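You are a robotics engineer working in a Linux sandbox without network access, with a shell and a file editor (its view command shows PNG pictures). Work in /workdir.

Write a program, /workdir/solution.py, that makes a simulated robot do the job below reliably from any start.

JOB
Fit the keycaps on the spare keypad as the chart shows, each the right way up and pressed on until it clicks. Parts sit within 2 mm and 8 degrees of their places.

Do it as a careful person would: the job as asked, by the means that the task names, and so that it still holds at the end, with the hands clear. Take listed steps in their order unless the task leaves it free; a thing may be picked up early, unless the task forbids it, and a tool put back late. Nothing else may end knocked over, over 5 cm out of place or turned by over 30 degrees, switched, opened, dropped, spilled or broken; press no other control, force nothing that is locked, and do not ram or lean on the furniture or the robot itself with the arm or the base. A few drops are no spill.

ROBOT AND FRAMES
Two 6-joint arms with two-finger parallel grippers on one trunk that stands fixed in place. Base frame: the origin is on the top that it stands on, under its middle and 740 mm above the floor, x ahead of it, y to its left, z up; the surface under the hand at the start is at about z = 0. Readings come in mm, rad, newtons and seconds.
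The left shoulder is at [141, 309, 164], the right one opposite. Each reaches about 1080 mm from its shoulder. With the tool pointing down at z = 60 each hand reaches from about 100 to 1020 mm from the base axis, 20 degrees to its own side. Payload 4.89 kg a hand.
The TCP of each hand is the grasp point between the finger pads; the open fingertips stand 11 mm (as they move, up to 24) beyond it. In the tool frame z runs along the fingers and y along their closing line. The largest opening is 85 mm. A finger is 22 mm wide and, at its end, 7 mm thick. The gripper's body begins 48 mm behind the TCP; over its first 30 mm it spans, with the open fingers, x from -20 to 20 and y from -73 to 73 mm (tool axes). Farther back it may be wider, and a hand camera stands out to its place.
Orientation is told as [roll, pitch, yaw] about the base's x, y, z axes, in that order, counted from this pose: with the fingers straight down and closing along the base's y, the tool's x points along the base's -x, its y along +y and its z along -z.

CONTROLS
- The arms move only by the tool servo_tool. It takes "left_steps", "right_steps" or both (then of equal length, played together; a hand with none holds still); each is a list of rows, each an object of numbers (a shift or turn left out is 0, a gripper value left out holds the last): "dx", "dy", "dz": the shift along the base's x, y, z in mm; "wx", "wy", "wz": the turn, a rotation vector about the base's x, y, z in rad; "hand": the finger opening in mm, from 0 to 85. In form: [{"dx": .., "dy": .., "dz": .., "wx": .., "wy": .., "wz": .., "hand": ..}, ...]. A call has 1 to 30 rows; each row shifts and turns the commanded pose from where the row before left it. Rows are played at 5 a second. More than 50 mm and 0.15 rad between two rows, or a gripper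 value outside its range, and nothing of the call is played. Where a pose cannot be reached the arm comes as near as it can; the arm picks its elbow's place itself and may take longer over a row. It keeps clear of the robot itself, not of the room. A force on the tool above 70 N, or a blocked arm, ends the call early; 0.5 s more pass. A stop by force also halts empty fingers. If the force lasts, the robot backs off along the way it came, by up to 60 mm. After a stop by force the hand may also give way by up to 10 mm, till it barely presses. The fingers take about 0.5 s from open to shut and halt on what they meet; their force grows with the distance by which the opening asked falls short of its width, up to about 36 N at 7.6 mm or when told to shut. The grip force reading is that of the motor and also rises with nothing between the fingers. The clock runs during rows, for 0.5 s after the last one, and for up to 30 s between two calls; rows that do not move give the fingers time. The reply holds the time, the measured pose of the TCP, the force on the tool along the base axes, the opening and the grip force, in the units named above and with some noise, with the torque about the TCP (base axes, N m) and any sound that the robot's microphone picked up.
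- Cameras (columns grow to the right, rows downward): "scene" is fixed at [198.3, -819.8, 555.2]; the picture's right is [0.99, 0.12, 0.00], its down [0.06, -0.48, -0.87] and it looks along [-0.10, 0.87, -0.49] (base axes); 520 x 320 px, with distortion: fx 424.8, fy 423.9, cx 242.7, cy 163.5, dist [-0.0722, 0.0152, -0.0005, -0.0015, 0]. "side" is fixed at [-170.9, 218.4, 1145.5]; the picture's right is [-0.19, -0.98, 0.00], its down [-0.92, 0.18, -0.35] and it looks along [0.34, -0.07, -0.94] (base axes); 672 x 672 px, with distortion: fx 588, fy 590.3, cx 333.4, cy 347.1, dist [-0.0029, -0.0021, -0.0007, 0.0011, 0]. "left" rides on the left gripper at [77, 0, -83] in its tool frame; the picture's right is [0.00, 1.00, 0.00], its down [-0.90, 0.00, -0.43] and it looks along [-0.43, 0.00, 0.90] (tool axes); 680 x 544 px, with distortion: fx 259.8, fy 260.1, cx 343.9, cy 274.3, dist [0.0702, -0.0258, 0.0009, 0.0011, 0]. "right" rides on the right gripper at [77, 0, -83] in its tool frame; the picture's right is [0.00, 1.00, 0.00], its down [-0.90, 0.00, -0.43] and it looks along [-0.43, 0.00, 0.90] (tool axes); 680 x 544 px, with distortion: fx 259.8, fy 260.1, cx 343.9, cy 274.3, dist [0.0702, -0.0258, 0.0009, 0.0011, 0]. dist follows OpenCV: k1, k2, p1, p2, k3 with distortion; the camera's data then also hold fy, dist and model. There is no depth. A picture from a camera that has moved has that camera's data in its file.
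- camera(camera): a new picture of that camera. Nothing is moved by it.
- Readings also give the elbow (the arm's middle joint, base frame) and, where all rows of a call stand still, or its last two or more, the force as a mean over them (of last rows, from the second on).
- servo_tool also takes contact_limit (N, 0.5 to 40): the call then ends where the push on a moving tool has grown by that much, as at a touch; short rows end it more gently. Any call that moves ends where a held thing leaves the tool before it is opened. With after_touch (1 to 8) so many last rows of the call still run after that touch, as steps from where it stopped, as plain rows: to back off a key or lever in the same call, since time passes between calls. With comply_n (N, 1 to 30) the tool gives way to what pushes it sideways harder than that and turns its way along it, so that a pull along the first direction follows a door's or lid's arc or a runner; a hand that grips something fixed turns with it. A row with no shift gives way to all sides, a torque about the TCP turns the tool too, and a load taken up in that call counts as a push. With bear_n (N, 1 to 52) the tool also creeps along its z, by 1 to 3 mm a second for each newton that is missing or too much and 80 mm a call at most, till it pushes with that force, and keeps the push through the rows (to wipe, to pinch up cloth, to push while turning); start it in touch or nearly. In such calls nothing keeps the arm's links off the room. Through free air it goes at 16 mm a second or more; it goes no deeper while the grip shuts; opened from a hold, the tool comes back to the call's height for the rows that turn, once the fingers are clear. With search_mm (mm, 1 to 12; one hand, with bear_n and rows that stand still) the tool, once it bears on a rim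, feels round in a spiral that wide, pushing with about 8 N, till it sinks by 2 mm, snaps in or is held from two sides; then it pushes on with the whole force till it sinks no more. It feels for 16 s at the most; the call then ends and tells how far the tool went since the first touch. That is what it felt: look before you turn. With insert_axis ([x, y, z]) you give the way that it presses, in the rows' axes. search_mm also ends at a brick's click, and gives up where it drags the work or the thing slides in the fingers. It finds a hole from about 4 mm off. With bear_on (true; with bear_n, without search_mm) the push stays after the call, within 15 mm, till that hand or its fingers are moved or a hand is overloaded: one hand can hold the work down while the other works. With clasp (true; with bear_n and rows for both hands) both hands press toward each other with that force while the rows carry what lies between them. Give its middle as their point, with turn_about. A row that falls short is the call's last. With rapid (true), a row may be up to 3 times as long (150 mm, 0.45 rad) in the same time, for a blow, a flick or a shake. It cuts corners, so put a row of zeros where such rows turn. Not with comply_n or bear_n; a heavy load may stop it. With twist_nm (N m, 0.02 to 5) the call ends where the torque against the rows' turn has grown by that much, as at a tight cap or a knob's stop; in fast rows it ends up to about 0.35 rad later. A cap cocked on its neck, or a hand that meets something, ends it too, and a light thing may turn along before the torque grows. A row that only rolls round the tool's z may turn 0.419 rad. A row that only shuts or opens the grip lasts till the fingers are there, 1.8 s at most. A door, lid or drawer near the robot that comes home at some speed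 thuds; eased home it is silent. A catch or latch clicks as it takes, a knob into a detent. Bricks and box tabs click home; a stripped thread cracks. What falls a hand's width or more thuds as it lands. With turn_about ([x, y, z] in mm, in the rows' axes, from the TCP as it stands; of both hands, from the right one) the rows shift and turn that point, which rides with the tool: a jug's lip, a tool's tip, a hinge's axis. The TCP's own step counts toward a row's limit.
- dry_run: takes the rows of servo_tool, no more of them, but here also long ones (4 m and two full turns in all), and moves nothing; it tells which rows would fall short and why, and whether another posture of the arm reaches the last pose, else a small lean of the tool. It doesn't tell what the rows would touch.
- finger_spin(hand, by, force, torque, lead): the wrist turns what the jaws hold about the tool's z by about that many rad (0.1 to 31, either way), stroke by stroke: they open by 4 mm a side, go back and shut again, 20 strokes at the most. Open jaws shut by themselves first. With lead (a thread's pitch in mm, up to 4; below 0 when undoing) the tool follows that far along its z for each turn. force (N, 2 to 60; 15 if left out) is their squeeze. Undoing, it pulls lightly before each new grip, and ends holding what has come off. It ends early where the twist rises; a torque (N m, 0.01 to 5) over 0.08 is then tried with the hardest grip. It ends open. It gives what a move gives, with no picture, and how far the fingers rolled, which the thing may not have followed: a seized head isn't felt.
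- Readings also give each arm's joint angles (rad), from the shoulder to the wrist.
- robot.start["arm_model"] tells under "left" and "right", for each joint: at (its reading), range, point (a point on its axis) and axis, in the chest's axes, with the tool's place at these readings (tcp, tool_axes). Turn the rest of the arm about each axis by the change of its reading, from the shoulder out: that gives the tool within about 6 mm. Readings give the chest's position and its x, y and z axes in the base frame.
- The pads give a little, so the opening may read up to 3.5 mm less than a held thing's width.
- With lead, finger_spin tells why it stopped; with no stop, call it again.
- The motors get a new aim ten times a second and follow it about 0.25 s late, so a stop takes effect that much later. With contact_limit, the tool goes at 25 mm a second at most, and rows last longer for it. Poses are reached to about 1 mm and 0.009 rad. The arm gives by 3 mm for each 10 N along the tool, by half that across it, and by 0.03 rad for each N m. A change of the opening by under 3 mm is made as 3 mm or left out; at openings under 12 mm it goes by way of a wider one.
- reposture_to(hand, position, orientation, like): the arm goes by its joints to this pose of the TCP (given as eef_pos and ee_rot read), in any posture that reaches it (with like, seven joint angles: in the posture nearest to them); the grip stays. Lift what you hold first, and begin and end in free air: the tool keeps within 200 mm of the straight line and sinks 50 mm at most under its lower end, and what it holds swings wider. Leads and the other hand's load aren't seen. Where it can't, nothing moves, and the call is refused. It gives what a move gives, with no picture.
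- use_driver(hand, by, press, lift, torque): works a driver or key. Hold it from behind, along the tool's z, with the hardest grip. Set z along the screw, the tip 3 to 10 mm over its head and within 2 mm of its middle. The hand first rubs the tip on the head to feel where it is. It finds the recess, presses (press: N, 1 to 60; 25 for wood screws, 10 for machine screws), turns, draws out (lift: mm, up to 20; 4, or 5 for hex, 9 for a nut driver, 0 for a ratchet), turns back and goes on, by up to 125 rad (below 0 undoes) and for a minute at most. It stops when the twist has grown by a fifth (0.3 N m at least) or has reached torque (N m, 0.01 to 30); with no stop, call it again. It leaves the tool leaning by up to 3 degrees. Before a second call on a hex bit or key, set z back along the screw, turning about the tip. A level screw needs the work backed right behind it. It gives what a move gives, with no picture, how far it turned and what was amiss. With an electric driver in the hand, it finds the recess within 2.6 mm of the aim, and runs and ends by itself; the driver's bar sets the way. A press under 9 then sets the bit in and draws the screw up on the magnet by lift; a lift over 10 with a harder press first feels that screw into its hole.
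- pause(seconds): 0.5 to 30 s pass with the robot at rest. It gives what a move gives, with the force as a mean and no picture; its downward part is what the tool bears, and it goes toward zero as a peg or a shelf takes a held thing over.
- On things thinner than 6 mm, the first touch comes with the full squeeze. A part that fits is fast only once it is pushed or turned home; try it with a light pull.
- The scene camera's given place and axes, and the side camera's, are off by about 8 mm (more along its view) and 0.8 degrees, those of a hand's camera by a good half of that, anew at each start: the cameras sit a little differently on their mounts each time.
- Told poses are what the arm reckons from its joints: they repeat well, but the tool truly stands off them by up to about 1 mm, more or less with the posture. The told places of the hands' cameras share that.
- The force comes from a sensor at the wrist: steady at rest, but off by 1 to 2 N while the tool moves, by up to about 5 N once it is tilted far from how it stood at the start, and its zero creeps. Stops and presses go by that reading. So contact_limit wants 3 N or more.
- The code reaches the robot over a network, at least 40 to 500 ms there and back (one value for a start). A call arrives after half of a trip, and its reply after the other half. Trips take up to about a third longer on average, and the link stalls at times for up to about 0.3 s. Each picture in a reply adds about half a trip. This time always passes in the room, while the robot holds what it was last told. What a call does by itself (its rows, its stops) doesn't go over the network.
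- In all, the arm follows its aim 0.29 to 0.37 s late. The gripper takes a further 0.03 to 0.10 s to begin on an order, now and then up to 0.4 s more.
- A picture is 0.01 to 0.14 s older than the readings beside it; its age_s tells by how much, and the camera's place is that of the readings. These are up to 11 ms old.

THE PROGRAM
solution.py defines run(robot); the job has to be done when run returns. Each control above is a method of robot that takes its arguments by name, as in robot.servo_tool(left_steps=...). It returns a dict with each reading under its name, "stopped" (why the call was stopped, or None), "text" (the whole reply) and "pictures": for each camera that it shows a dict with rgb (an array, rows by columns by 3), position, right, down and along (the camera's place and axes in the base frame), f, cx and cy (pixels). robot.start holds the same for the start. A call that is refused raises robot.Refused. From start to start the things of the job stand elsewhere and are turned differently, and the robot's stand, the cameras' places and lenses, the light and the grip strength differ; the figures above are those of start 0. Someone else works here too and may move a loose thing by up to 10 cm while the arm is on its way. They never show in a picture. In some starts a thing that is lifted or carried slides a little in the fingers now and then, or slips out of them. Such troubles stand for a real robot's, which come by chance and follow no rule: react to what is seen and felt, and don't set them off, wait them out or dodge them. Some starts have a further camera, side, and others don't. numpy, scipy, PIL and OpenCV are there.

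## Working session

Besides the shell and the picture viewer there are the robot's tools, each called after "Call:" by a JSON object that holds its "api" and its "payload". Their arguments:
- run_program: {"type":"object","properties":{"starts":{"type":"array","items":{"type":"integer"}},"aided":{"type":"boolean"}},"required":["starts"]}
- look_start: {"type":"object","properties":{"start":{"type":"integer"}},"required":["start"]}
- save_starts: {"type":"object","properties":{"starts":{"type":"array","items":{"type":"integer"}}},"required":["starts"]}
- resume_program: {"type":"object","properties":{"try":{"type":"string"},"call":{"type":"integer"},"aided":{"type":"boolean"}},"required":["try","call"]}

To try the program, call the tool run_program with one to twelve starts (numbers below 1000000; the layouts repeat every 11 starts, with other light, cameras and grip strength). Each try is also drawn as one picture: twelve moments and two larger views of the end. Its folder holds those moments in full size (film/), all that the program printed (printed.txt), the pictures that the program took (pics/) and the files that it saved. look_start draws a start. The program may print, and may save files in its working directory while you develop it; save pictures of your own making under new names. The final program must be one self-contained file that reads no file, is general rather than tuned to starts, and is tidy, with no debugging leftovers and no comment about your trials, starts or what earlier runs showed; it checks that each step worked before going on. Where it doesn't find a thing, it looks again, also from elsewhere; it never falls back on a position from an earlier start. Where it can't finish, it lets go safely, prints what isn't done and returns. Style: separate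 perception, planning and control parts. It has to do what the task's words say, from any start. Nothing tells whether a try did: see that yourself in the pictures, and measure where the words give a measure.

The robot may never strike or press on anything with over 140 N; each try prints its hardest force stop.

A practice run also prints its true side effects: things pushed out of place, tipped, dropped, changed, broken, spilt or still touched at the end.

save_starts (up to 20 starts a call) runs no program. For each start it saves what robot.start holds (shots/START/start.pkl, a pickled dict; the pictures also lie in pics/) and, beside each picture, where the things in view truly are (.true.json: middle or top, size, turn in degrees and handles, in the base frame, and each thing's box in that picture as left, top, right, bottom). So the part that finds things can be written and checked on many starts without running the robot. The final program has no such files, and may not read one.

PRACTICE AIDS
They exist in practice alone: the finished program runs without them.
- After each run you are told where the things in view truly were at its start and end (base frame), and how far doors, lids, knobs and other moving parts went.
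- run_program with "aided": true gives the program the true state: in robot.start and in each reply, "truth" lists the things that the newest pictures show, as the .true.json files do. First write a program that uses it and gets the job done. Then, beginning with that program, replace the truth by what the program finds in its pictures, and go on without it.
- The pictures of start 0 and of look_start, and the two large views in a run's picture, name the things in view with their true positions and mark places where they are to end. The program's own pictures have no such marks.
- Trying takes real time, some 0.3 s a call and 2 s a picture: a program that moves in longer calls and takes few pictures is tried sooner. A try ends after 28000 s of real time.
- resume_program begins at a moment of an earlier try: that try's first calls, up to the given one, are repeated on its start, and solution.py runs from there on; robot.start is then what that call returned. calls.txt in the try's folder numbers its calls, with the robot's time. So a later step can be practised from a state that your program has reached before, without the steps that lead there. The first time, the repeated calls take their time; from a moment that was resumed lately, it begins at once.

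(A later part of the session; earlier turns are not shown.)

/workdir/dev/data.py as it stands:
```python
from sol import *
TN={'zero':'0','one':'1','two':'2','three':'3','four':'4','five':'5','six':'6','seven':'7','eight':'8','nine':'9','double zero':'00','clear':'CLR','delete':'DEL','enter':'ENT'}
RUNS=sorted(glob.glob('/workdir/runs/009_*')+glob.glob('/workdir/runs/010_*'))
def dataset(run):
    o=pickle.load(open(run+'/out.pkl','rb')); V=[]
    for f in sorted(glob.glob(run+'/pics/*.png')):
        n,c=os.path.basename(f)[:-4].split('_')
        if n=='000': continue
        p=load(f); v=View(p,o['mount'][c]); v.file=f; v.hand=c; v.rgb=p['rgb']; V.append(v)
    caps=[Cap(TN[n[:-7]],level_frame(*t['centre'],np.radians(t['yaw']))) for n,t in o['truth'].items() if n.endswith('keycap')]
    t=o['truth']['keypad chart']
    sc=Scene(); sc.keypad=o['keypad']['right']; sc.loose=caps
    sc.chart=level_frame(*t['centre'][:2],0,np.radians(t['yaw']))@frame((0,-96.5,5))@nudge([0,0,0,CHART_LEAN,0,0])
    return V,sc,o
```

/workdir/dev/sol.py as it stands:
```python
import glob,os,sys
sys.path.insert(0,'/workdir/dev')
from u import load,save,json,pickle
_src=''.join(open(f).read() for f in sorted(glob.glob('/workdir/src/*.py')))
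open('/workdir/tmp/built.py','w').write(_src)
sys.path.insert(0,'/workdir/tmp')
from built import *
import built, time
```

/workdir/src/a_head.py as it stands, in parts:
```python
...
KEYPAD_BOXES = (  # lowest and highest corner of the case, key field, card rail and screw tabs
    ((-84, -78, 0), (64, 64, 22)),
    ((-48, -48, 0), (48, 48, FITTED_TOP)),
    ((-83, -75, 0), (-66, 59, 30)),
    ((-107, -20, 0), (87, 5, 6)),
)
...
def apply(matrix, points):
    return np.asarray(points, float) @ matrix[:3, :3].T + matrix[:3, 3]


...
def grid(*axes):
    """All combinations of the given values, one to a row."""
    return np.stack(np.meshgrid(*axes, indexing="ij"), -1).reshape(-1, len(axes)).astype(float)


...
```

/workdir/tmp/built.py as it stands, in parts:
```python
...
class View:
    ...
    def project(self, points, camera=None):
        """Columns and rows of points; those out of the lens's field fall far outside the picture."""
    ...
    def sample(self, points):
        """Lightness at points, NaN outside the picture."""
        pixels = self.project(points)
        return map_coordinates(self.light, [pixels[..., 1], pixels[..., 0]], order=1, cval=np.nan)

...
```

```bash
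cd /workdir; cut -c1-210 runs/011_start22/trace.txt | head -130
```

```text
CAL right [167.8  -8.2] -90.00745293906449 0.18877643201016323
survey [ 229.4 -131.1  196.    -0.     0.4   -0.9] unseen ['0', '1', '2', '3', '4', '6', '8', 'ENT']
survey [ 70.6 112.1 181.8   0.    0.3  -1.4] unseen ['2', 'ENT']
survey [ 142.7 -120.2  175.9    0.     0.4    2.7] unseen []
CAL left [167.8  -7.9] -90.16574259014651 0.21229671189711838
take CLR 0.977 [243.   97.8] grasp [   0.     0.  -117.3] True 0 width 20.0 125.7
  in hand [ 0.  -0.1 -0. ] 0.3 0.91 F [-0.6, 0.3, -0.1]
  insert [0. 0.] True 2.8 [-0.1 -0.3] F [-0.5, -0.3, 0.0]
  press 2.0 [(22.1, np.float64(0.2), 'snap')] 155.5
take 9 0.988 [  86.8 -132.3] grasp [ 0.   0.  22.3] True 0 width 20.0 172.0
  in hand [-0.5  0.   0. ] -0.8 0.946 F [-0.7, -0.5, -0.1]
  insert [0. 0.] True 3.4 [ 0.2 -0.2] F [-0.1, -0.8, 0.5]
  press 1.7 [(22.2, np.float64(0.1), 'snap')] 188.9
take 5 0.988 [ 139.2 -181. ] grasp [  0.    0.  -26.2] True 0 width 20.0 204.9
  in hand [-0.1 -0.   0. ] -0.9 0.952 F [-1.1, -0.7, 0.3]
  insert [0. 0.] True 3.7 [-0.1  0.3] F [1.2, -0.2, 0.2]
  press 1.7 [(23.0, np.float64(0.0), 'snap')] 226.4
take 4 0.989 [185.8 197.2] grasp [ 0.   0.  19.3] True 0 width 20.0 242.2
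  in hand [ 0.1  0.1 -0. ] 0.0 0.953 F [-0.7, 0.2, 0.0]
  insert [0. 0.] False 2.7 [-0.2  0.1] F [0.3, -0.3, -0.3]
  press 1.7 [(22.9, np.float64(0.1), 'snap')] 271.9
take 6 0.991 [ 29.6 153.8] grasp [   0.     0.  -156.4] True 0 width 20.0 288.2
  in hand [ 0.5 -0.3 -0. ] 0.6 0.876 F [-0.2, -0.2, 0.1]
  insert [0. 0.] True 3.0 [-0.2  0.2] F [-0.1, -0.4, 0.1]
  press 1.8 [(21.7, np.float64(0.0), 'snap')] 320.1
take 00 0.986 [ 129.8 -235.1] grasp [ 0.   0.  21.7] True 0 width 20.0 337.2
  in hand [ 0.2 -0.4 -0. ] -0.6 0.914 F [-0.1, -0.3, -0.1]
  insert [0. 0.] True 3.2 [ 0.1 -0. ] F [-1.5, -0.6, 0.2]
  press 1.5 [(22.9, np.float64(0.1), 'snap')] 366.6
take ENT 0.983 [ 233.1 -253.8] grasp [  0.    0.  -59.9] True 0 width 20.0 385.0
  in hand [-0.6 -0.2 -0. ] -0.3 0.845 F [-0.7, -0.8, -0.4]
set down ENT [ 130. -150.] -0.0021547300560627036
take ENT 0.964 [ 130.1 -150. ] grasp [ 0.   0.  -0.5] True 0 width 20.0 414.1
  in hand [ 0.2 -0.3 -0. ] 0.3 0.847 F [0.1, -0.3, 0.0]
set down ENT [ 130. -150.] 0.19845902797590398
take ENT 0.967 [ 129.9 -150.4] grasp [ 0.   0.  -0.1] True 0 width 20.0 441.4
  in hand [-0.3 -0.3  0. ] -0.0 0.843 F [-0.6, -0.2, 0.3]
set down ENT [ 130. -150.] 0.09937421860551865
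take ENT 0.97 [ 129.9 -149.7] grasp [ 0.   0.  -0.1] True 0 width 20.0 466.4
  in hand [ 0.1 -0.5 -0. ] -0.1 0.837 F [-0.3, -0.5, 0.4]
set down ENT [ 130. -150.] 0.20000000000000284
take ENT 0.971 [ 130.  -150.6] grasp [ 0.   0.  -0.1] True 0 width 20.0 493.9
  in hand [-0.8 -0.2  0. ] 0.0 0.829 F [-0.3, -0.8, 0.1]
set down ENT [ 130. -150.] -0.7015911775157555
take ENT 0.968 [ 130.7 -150.8] grasp [ 0.   0.  -0.2] True 0 width 20.0 521.7
  in hand [-0.4 -0.3  0. ] 0.1 0.836 F [-0.3, -0.4, -0.1]
set down ENT [ 130. -150.] -0.10211658777051724
take ENT 0.972 [ 130.  -150.4] grasp [0.  0.  0.1] True 0 width 20.0 549.5
  in hand [-0.1 -0.2  0. ] -0.7 0.832 F [-0.5, -0.3, 0.2]
set down ENT [ 130. -150.] 0.299678313324371
take ENT 0.96 [ 129.5 -149.6] grasp [ 0.   0.  -0.2] True 0 width 20.0 574.5
  in hand [-0.3 -0.2  0. ] -0.3 0.842 F [-0.4, -0.1, -0.2]
set down ENT [ 130. -150.] -0.1977957642621071
take DEL 0.971 [  67.8 -252.1] grasp [0.  0.  9.4] True 0 width 20.0 602.5
  in hand [-0.4 -0.3 -0. ] -0.4 0.846 F [-0.2, 0.0, 0.5]
set down DEL [ 220. -120.] 1.2005520925755953
take DEL 0.972 [ 220.  -119.9] grasp [   0.     0.  -180.4] True 0 width 20.0 638.2
  in hand [ 0.2 -0.1  0. ] -0.2 0.859 F [0.0, -0.7, 0.1]
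set down DEL [ 220. -120.] -0.1011490487685478
take DEL 0.986 [ 220.8 -119.4] grasp [   0.     0.  -180.3] True 0 width 20.0 665.4
  in hand [-0.1  0.   0. ] -0.4 0.845 F [-0.3, -0.1, -0.2]
set down DEL [ 220. -120.] 0.2997401365683352
take DEL 0.984 [ 220.1 -120.2] grasp [   0.     0.  -180.2] True 0 width 20.0 692.8
  in hand [ 0.1 -0.2  0. ] -0.4 0.858 F [0.0, -0.2, 0.1]
set down DEL [ 220. -120.] -3.552713678800501e-15
take DEL 0.979 [ 220.4 -119.8] grasp [   0.     0.  -180.3] True 0 width 20.0 720.3
  in hand [-0.2 -0.4  0. ] -0.3 0.852 F [-0.5, -0.4, 0.1]
set down DEL [ 220. -120.] 0.10000000000000142
take DEL 0.981 [ 219.6 -119.7] grasp [   0.     0.  -180.2] True 0 width 20.0 747.2
  in hand [-0.  -0.1  0. ] -0.5 0.847 F [-0.3, 0.0, 0.1]
set down DEL [ 220. -120.] 0.0
take DEL 0.979 [ 219.6 -119.8] grasp [   0.     0.  -180.3] True 0 width 20.0 774.5
  in hand [-0.3 -0.3 -0. ] -0.1 0.843 F [-0.3, -0.3, 0.0]
set down DEL [ 220. -120.] 0.10013643999003108
take DEL 0.981 [ 220.  -120.2] grasp [   0.     0.  -180.2] True 0 width 20.0 800.2
  in hand [-0.2 -0.2 -0. ] -0.2 0.845 F [-0.3, -0.4, 0.4]
set down DEL [ 220. -120.] -0.10024793345179006
take 7 0.986 [  26.1 -230.6] grasp [   0.     0.  -181.1] True 0 width 20.0 828.9
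  in hand [ 0.9 -0.1  0. ] -0.7 0.848 F [-0.6, -0.7, 0.4]
set down 7 [280.  30.] 0.8010308854225876
take 7 0.991 [279.7  30. ] grasp [ 0.   0.  89.9] True 0 width 20.0 869.1
  in hand [-0.4 -0.1 -0. ] 0.2 0.874 F [0.0, -0.4, 0.2]
  insert [0. 0.] True 2.8 [ 0.5 -0.2] F [-2.3, -0.4, 2.5]
  press 1.7 [(23.5, np.float64(0.0), 'snap')] 889.5
take 0 0.985 [345.  274.2] grasp [ 0.   0.  62.8] True 6 width 44.8 908.4
  in hand [ 0.2 -0.   0. ] -0.8 0.984 F [-0.8, -0.3, -0.1]
  insert [0. 0.] True 3.5 [-0.1 -0.4] F [-0.3, -0.1, 0.0]
  press 1.6 [(23.0, np.float64(0.2), 'snap')] 931.2
not there
take 2 0.992 [ 113.  -333.5] grasp [   0.   -22.  -126.8] False 74 width 20.0 964.1
set down 2 [ 160. -300.] 0.19982778364215648
take 2 0.992 [ 160.6 -299.8] grasp [  0.    0.  -89.6] True 0 width 20.0 991.0
  in hand [ 0.1  0.  -0. ] 0.1 0.871 F [-1.1, -0.8, 0.2]
  insert [0. 0.] True 4.1 [-0.2  0.1] F [-0.3, 1.3, 0.6]
  press 1.6 [(24.6, np.float64(0.9), None), (35.9, np.float64(0.2), 'snap')] 1021.2
take 3 0.989 [ 81.5 200.6] grasp [  0.    0.  -34.2] True 0 width 20.0 1060.8
  in hand [-0.   0.1  0. ] -0.0 0.944 F [-0.4, 0.3, -0.3]
  insert [0. 0.] True 3.4 [0.2 0.3] F [-0.1, 0.0, 0.2]
  press 1.5 [(22.6, np.float64(0.0), 'snap')] 1078.9
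take 1 0.983 [218.4 266.2] grasp [ 0.   0.  35.2] True 0 width 20.0 1095.7
  in hand [ 0.5  0.  -0. ] -0.1 0.969 F [0.6, 0.2, -0.5]
  insert [0. 0.] True 4.1 [-0.5  0.1] F [-0.6, 0.5, 0.8]
  press 1.5 [(21.9, np.float64(0.0), 'snap')] 1123.0
take 8 0.98 [ -2.  302.9] grasp [  0.  -15.  101.3] False 55 width 20.0 1137.0
set down 8 [ 40. 240.] 0.19954460145076425
take 8 0.99 [ 40.1 239.1] grasp [ 0.  0. 90.] True 0 width 20.0 1158.7
  in hand [ 0.4 -0.2 -0. ] -1.0 0.908 F [-0.1, 0.2, 0.0]
  insert [0. 0.] False 2.9 [0.1 0.1] F [0.0, -0.7, -0.4]
  press 1.5 [(22.3, np.float64(-0.3), 'snap')] 1187.5
```

```bash
cd /workdir; grep -v "^  insert\|^  press" runs/011_start24/trace.txt | cut -c1-130 | awk '!/^set down/' | head -120; grep "^  insert\|^  press" runs/011_start24/trace.txt | cut -c1-130 | head -20
```

```text
CAL right [ 168.1 -108.1] -90.05080581180681 0.22510215415891044
survey [224.   81.9 209.6  -0.    0.4   0.1] unseen ['2', '4', '5']
survey [215.3 270.9 198.6   0.    0.4   2.6] unseen ['2', '5']
survey [ 105.  -217.1  178.9   -0.     0.1    1.1] unseen []
CAL left [ 167.6 -107.6] -90.15846159934875 0.18274403903679642
touched on the way down 9 [  84.4 -193.7   44.2   -0.     0.    -2.7]
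touched on the way down 9 [  84.8 -193.8   44.3   -0.     0.    -2.7]
touched on the way down 9 [  84.8 -194.2   44.4   -0.    -0.    -2.7]
touched on the way down 9 [  85.2 -194.1   44.5    0.    -0.    -2.7]
touched on the way down 9 [  84.9 -193.7   44.4   -0.     0.    -2.7]
touched on the way down 9 [  84.7 -193.7   44.4   -0.     0.    -2.7]
touched on the way down 9 [  84.8 -193.9   44.4   -0.     0.    -2.7]
touched on the way down 9 [  84.9 -194.3   44.4   -0.    -0.    -2.8]
take ENT 0.975 [ 197.  -258.3] grasp [  0.    0.  -61.9] True 0 width 20.0 186.3
  in hand [ 0.3 -0.3  0. ] -0.4 0.852 F [-0.1, -0.2, 0.0]
take ENT 0.966 [ 190.2 -270. ] grasp [   0.    0. -180.] True 0 width 20.0 217.6
  in hand [-0.2 -0.2 -0. ] -0.4 0.853 F [-0.6, -0.2, -0.3]
take ENT 0.959 [ 190.4 -269.6] grasp [   0.    0. -180.] True 0 width 20.0 245.0
  in hand [-0.2 -0.  -0. ] 0.1 0.834 F [0.1, -0.7, -0.1]
take ENT 0.954 [ 190.6 -270.3] grasp [   0.     0.  -180.2] True 0 width 20.0 272.6
  in hand [-0.1  0.2  0. ] 0.3 0.827 F [0.0, -0.4, 0.0]
take ENT 0.965 [ 190.2 -269.8] grasp [   0.     0.  -179.8] True 0 width 20.0 299.8
  in hand [-0.  0. -0.] 0.1 0.846 F [-0.1, -0.3, -0.3]
take ENT 0.951 [ 189.8 -270.4] grasp [   0.    0. -179.] True 0 width 20.0 327.1
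DROPPED stopped in row 5 (left hand): the held thing left the tool; the commanded pose is now the measured one [ 157.7 -183.8   80
survey [ 120.6 -195.1  132.7    0.    -0.1   -2.9] unseen []
take ENT 0.976 [ 170.4 -232.2] grasp [   0.     0.  -149.6] True 0 width 20.0 347.2
  in hand [-0.5 -0.2  0. ] -0.6 0.848 F [-0.3, 0.2, 0.0]
take ENT 0.966 [ 189.3 -271.1] grasp [   0.    0. -180.] True 0 width 20.0 374.8
  in hand [-0.5  0.  -0. ] 0.0 0.844 F [-0.5, -0.4, -0.1]
take DEL 0.981 [ 114.4 -268.9] grasp [   0.     0.  -116.3] True 0 width 20.0 400.1
  in hand [ 0.1 -0.3 -0. ] 0.1 0.859 F [-0.4, 0.1, 0.1]
take DEL 0.975 [ 131.  -239.8] grasp [   0.    0. -180.] True 0 width 20.0 429.1
  in hand [-0.3  0.1 -0. ] 0.2 0.854 F [-0.8, -0.4, -0.2]
take DEL 0.979 [ 129.2 -239.5] grasp [   0.     0.  -179.8] True 0 width 20.0 456.1
  in hand [ 0.6 -0.2  0. ] 0.3 0.834 F [-1.0, -0.1, -0.3]
take DEL 0.971 [ 130.3 -238.9] grasp [   0.     0.  -180.1] True 0 width 20.0 483.1
  in hand [-0.5 -0.1 -0. ] -0.2 0.868 F [-0.6, -0.7, 0.1]
take DEL 0.974 [ 130.  -239.8] grasp [   0.     0.  -179.8] True 0 width 20.0 510.1
  in hand [ 0.1  0.  -0. ] 0.2 0.867 F [-0.2, 0.1, 0.1]
take DEL 0.975 [ 129.9 -240.4] grasp [   0.     0.  -180.1] True 0 width 20.0 537.6
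  in hand [-0.3 -0.2  0. ] -0.4 0.871 F [-0.5, 0.2, -0.4]
take 8 0.99 [99.  89.9] grasp [   0.     0.  -183.4] True 1 width 20.0 570.8
  in hand [-0.4  0.1  0. ] 0.1 0.878 F [-0.2, 0.5, 0.0]
take 0 0.991 [191.9 123.7] grasp [  0.    0.  -43.8] True 0 width 20.0 611.0
  in hand [-0.1  0.2 -0. ] -0.4 0.902 F [-0.5, 0.3, -0.2]
take 1 0.991 [ 87.9 173.4] grasp [ 0.   0.  60.1] True 9 width 20.0 656.0
  in hand [0.1 0.1 0. ] 1.1 0.834 F [-0.1, 0.5, -0.6]
take 1 0.994 [160.4  59.5] grasp [  0.   0. -90.] True 0 width 20.0 689.6
  in hand [-0.4  0.1 -0. ] 0.6 0.831 F [-0.8, 0.2, -0.4]
take 1 0.99 [159.9  59.8] grasp [  0.    0.  -90.3] True 0 width 20.0 716.8
  in hand [-0.8 -0.1 -0. ] 0.8 0.819 F [-0.3, 0.1, -0.1]
take 1 0.992 [160.   60.4] grasp [  0.    0.  -90.2] True 0 width 20.0 744.3
  in hand [-0.5 -0.2  0. ] 1.0 0.812 F [-0.5, 0.2, 0.2]
take 1 0.993 [159.7  60.1] grasp [  0.   0. -90.] True 0 width 20.0 771.4
  in hand [0.4 0.  0. ] -0.1 0.817 F [-0.4, 0.9, -0.4]
take 1 0.993 [160.2  60.1] grasp [  0.    0.  -90.4] True 0 width 20.0 798.7
  in hand [-0.2  0.1  0. ] 0.6 0.823 F [-0.5, 0.3, -0.5]
take 1 0.992 [159.3  60. ] grasp [  0.   0. -90.] True 0 width 20.0 826.0
  in hand [-0.1  0.   0. ] 0.5 0.83 F [-0.2, 0.2, 0.0]
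take 1 0.994 [160.5  60.1] grasp [  0.   0. -90.] True 0 width 20.0 853.3
  in hand [ 0.2  0.1 -0. ] 0.5 0.833 F [0.1, 0.4, 0.0]
take 4 0.992 [249.6 192.3] grasp [   0.    0. -104.] True 0 width 20.0 882.8
  in hand [-0.4 -0.2  0. ] 0.2 0.868 F [-0.5, 0.4, 0.0]
take 4 0.993 [220.6  89.9] grasp [  0.    0.  -90.9] True 0 width 20.0 911.8
  in hand [-0.3 -0.2 -0. ] 0.3 0.866 F [-0.4, 0.2, -0.1]
take 4 0.993 [220.4  90.6] grasp [  0.    0.  -89.7] True 0 width 20.0 940.5
  in hand [-0.5 -0.1  0. ] 0.0 0.874 F [-0.5, 0.1, -0.3]
take CLR 0.992 [100.9  39.1] grasp [  0.    0.  -12.3] True 20 width 20.0 977.7
  in hand [-0.2  0.1  0. ] -0.5 0.919 F [-1.0, 0.1, -0.4]
take 5 0.98 [ 164.  -331.5] grasp [   0.   -15.  -131.4] False 55 width 20.0 1018.0
take 5 0.992 [ 189.9 -328.8] grasp [  0.    0.  -90.8] True 0 width 20.0 1044.0
  in hand [-0.4  0.1  0. ] 0.3 0.856 F [-0.5, -0.3, -0.3]
take 5 0.994 [ 129.3 -239.5] grasp [  0.    0.  -90.1] True 0 width 20.0 1072.5
  in hand [-0.5  0.1 -0. ] 0.1 0.86 F [-0.3, -0.2, -0.2]
take 5 0.994 [ 129.9 -239.6] grasp [  0.    0.  -90.2] True 0 width 20.0 1099.8
  in hand [-0.7 -0.1 -0. ] 0.5 0.846 F [-0.7, -0.3, -0.7]
take 5 0.994 [ 130.5 -240.3] grasp [  0.    0.  -89.9] True 0 width 20.0 1127.2
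  in hand [-0.2 -0.1 -0. ] 0.3 0.856 F [-0.7, -0.8, 0.5]
take 5 0.994 [ 130.2 -241.2] grasp [  0.    0.  -90.2] True 0 width 20.0 1154.9
  in hand [ 0.   0.2 -0. ] 0.2 0.848 F [-0.7, 0.1, -0.6]
take 5 0.994 [ 130.2 -240.2] grasp [  0.   0. -90.] True 0 width 20.0 1182.8
  in hand [-0.2 -0.3 -0. ] 0.2 0.867 F [-0.5, -0.7, -0.3]
take 5 0.993 [ 130.2 -239.9] grasp [  0.    0.  -90.3] True 0 width 20.0 1208.1
  in hand [ 2.1 -0.  -0. ] -0.2 0.808 F [-0.4, -0.3, -0.9]
take 7 0.981 [   6.2 -298.4] grasp [  0. -15. -79.] False 55 width 20.0 1239.8
take 7 0.994 [  39.9 -239.4] grasp [  0.    0.  -89.3] True 0 width 20.0 1265.3
  in hand [-0.6  0.1  0. ] -0.0 0.835 F [-0.5, 0.1, -0.4]
take 7 0.994 [220.   90.5] grasp [  0.   0. -90.] True 0 width 20.0 1294.1
  in hand [-0.6 -0.2  0. ] 0.1 0.844 F [-0.6, 0.2, -0.4]
take 7 0.993 [220.3  90.1] grasp [  0.    0.  -89.4] True 0 width 20.0 1322.7
  in hand [-0.8  0.3  0. ] -0.5 0.837 F [-0.3, 0.4, -0.6]
take 7 0.994 [220.5  89.3] grasp [  0.    0.  -90.6] True 0 width 20.0 1350.9
  in hand [-0.7  0.2  0. ] 0.1 0.822 F [-0.6, 0.2, -0.8]
take 7 0.994 [220.2  90.1] grasp [  0.   0. -90.] True 0 width 20.0 1378.8
  in hand [-0.4  0.1  0. ] -0.3 0.822 F [-0.6, 0.4, -0.4]
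take 7 0.993 [219.4  90.1] grasp [  0.    0.  -89.7] True 0 width 20.0 1404.2
  in hand [-0.6  0.3 -0. ] -0.1 0.815 F [-0.3, 1.2, -0.9]
take 7 0.994 [220.9  89.4] grasp [  0.    0.  -90.1] True 0 width 20.0 1432.9
  in hand [ 0.1 -0.   0. ] 0.0 0.789 F [-0.9, 0.8, -0.7]
take 6 0.991 [  69.6 -109.7] grasp [  0.    0.  -37.5] False 72 width 20.0 1467.2
take 6 0.994 [  39.8 -240.2] grasp [  0.    0.  -90.2] True 0 width 20.0 1492.6
  in hand [-0.5 -0.1  0. ] -0.7 0.907 F [-0.9, -0.5, -1.0]
take 00 0.989 [  -5.4 -148.1] grasp [ 0.   0.  11.2] True 0 width 20.0 1560.8
  in hand [ 2.   0.1 -0. ] -0.3 0.896 F [0.2, 0.3, -0.6]
take 00 0.989 [  39.9 -119.8] grasp [0. 0. 0.] True 0 width 20.0 1586.6
  in hand [ 0.2  0.1 -0. ] -0.0 0.936 F [0.3, 0.2, -0.5]
take 3 0.994 [106.8 240.2] grasp [ 0.  0. 38.] True 0 width 20.0 1619.1
  in hand [ 0.3  0.2 -0. ] 0.8 0.948 F [0.1, 0.6, -0.6]
take 2 0.993 [ 174.2 -428. ] grasp [  0.   45.  -29.6] False 92 width 20.0 1661.4
take 2 0.993 [159.9 119.9] grasp [  0.    0.  -89.6] True 0 width 20.0 1700.8
  in hand [-0.3 -0.1 -0. ] 1.1 0.938 F [0.5, 0.7, -0.2]
  insert [0. 0.] True 3.1 [-0.4  0.2] F [1.1, 0.2, 1.6]
  press 1.8 [(20.7, np.float64(0.5), 'snap')] 557.5
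  insert [0. 0.] True 3.7 [-0.   0.2] F [-0.6, -0.4, 0.3]
  press 1.8 [(21.2, np.float64(0.1), 'snap')] 593.7
  insert [0. 0.] True 4.0 [0.1 0.2] F [-0.8, 0.0, 0.4]
  press 1.7 [(21.0, np.float64(0.4), 'snap')] 636.8
  insert [0. 0.] True 3.8 [-0.1  0.5] F [-0.4, -0.5, 0.2]
  press 1.8 [(20.7, np.float64(0.0), 'snap')] 960.9
  insert [0. 0.] True 3.7 [ 0.2 -0.6] F [-0.4, 0.0, 0.3]
  press 1.7 [(20.2, np.float64(0.2), 'snap')] 997.7
  insert [0. 0.] True 4.0 [0.4 0.1] F [-0.5, 0.6, 0.2]
  press 1.7 [(19.8, np.float64(0.0), 'snap')] 1520.1
  insert [0. 0.] True 3.0 [0.2 0. ] F [1.0, 0.1, -0.3]
  press 1.8 [(24.1, np.float64(0.0), 'snap')] 1602.8
  insert [0. 0.] True 3.2 [ 0.1 -0.3] F [0.6, 0.4, -0.3]
  press 1.6 [(24.2, np.float64(-0.1), 'snap')] 1640.8
  insert [0. 0.] True 2.8 [ 0.1 -0.2] F [0.8, 0.4, 0.5]
  press 1.6 [(24.2, np.float64(0.1), 'snap')] 1729.5
```

```bash
cd /workdir; head -c 1500 runs/011_start22/calls.txt; sed -n 100,150p runs/011_start22/calls.txt | cut -c1-140
```

```text
1 0.4 s dry_run
2 2.3 s servo_tool
3 3.7 s servo_tool
4 3.8 s dry_run
5 5.4 s servo_tool
6 6.7 s servo_tool
7 7.0 s dry_run
8 9.0 s servo_tool
9 9.2 s dry_run
10 15.3 s servo_tool
11 15.6 s dry_run
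12 18.1 s servo_tool
13 18.3 s camera
14 20.1 s dry_run
15 22.5 s servo_tool
16 22.6 s camera
17 23.8 s dry_run
18 25.6 s servo_tool
19 25.7 s camera
20 26.0 s dry_run
21 28.9 s servo_tool
22 29.1 s camera
23 29.4 s dry_run
24 31.1 s servo_tool
25 31.3 s camera
26 31.6 s dry_run
27 35.5 s servo_tool
28 35.7 s camera
29 36.0 s dry_run
30 42.8 s servo_tool
31 42.9 s dry_run
32 43.9 s servo_tool
33 44.1 s camera
34 44.4 s dry_run
35 46.1 s servo_tool
36 46.2 s camera
37 47.9 s dry_run
38 49.9 s servo_tool
39 50.0 s camera
40 51.3 s dry_run
41 53.8 s servo_tool
42 54.0 s camera
43 54.6 s dry_run
44 61.3 s servo_tool
45 61.5 s dry_run
46 62.8 s servo_tool
47 63.0 s camera
48 63.8 s dry_run
49 70.4 s servo_tool
50 70.5 s dry_run
51 71.9 s servo_tool
52 72.0 s dry_run
53 78.1 s servo_tool
54 78.3 s dry_run
55 79.7 s servo_tool
56 79.8 s dry_run
57 86.0 s servo_tool
58 86.2 s dry_run
59 90.5 s servo_tool
60 90.7 s camera
61 90.9 s dry_run
62 93.3 s servo_tool
63 93.5 s camera
64 93.7 s dry_run
65 95.5 s servo_tool
66 95.6 s camera
67 95.9 s dry_run
68 102.6 s servo_tool
69 102.8 s dry_run
70 104.3 s servo_tool
71 104.7 s camera
72 104.9 s dry_run
73 107.2 s servo_tool
74 107.4 s camera
75 107.6 s dry_run
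76 110.6 s servo_tool
77 110.8 s camera
78 112.1 s dry_run
79 115.2 s servo_tool
80 11100 143.6 s servo_tool
101 144.9 s servo_tool
102 146.8 s servo_tool
103 148.0 s servo_tool
104 148.2 s dry_run
105 149.6 s servo_tool
106 150.8 s servo_tool
107 153.7 s servo_tool
108 155.5 s servo_tool
109 157.1 s servo_tool
110 158.3 s servo_tool
111 158.5 s dry_run
112 161.4 s servo_tool
113 161.6 s dry_run
114 161.7 s camera
115 162.2 s dry_run
116 163.6 s servo_tool
117 163.8 s dry_run
118 166.8 s servo_tool
119 168.1 s servo_tool
120 169.5 s servo_tool
121 170.9 s servo_tool
122 172.0 s servo_tool
123 172.2 s dry_run
124 173.7 s servo_tool
125 173.9 s dry_run
126 176.5 s servo_tool
127 176.6 s camera
128 176.9 s dry_run
129 178.3 s servo_tool
130 180.4 s servo_tool
131 181.6 s servo_tool
132 181.7 s dry_run
133 183.1 s servo_tool
134 184.2 s servo_tool
135 187.2 s servo_tool
136 188.9 s servo_tool
137 190.5 s servo_tool
138 191.7 s servo_tool
139 191.9 s dry_run
140 194.0 s servo_tool
141 194.2 s dry_run
142 194.4 s camera
143 194.9 s dry_run
144 196.3 s servo_tool
145 196.4 s dry_run
146 199.6 s servo_tool
147 201.0 s servo_tool
148 202.3 s servo_tool
149 203.7 s servo_tool
150 204.9 s servo_tool
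```

```bash
cd /workdir; cat > tmp/t3.py <<'E'
import sys; sys.path.insert(0,'dev')
from data import *
import u
P=[];Q=[]
for run in RUNS[:6]:
    V,sc,o=dataset(run)
    for v in V[1:8]:
        g=grid(np.arange(90,-110,-0.25),np.arange(-120,100,0.25))
        for z,L in ((22,P),):
            pts=apply(o['keypad'][v.hand],np.c_[g[:,1],g[:,0],0*g[:,0]+z]); a=v.sample(pts); a[v.project(pts)[:,1]>300]=np.nan; L.append(a.reshape(800,880))
A=np.nan_to_num(np.nanmedian(P,0)); im=cv2.cvtColor((255*(A/200).clip(0,1)**0.6).astype(np.uint8),cv2.COLOR_GRAY2BGR)
for lo,hi in KEYPAD_BOXES: cv2.rectangle(im,(int((lo[0]+120)*4),int((90-hi[1])*4)),(int((hi[0]+120)*4),int((90-lo[1])*4)),(0,0,255),1)
cv2.imwrite('tmp/b.png',im)
E
python3 tmp/t3.py 2>/dev/null; ls runs/011_start24/pics/*.png | sed -n 20,40p | tr '\n' ' '
```

```text
runs/011_start24/pics/086_left.png runs/011_start24/pics/091_left.png runs/011_start24/pics/1004_left.png runs/011_start24/pics/1017_left.png runs/011_start24/pics/1029_left.png runs/011_start24/pics/102_left.png runs/011_start24/pics/1043_left.png runs/011_start24/pics/1055_left.png runs/011_start24/pics/1068_left.png runs/011_start24/pics/1080_left.png runs/011_start24/pics/1093_left.png runs/011_start24/pics/1106_left.png runs/011_start24/pics/1117_left.png runs/011_start24/pics/1129_left.png runs/011_start24/pics/113_left.png runs/011_start24/pics/1152_left.png runs/011_start24/pics/1165_left.png runs/011_start24/pics/1177_left.png runs/011_start24/pics/1190_left.png runs/011_start24/pics/1202_left.png runs/011_start24/pics/1216_left.png 
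```

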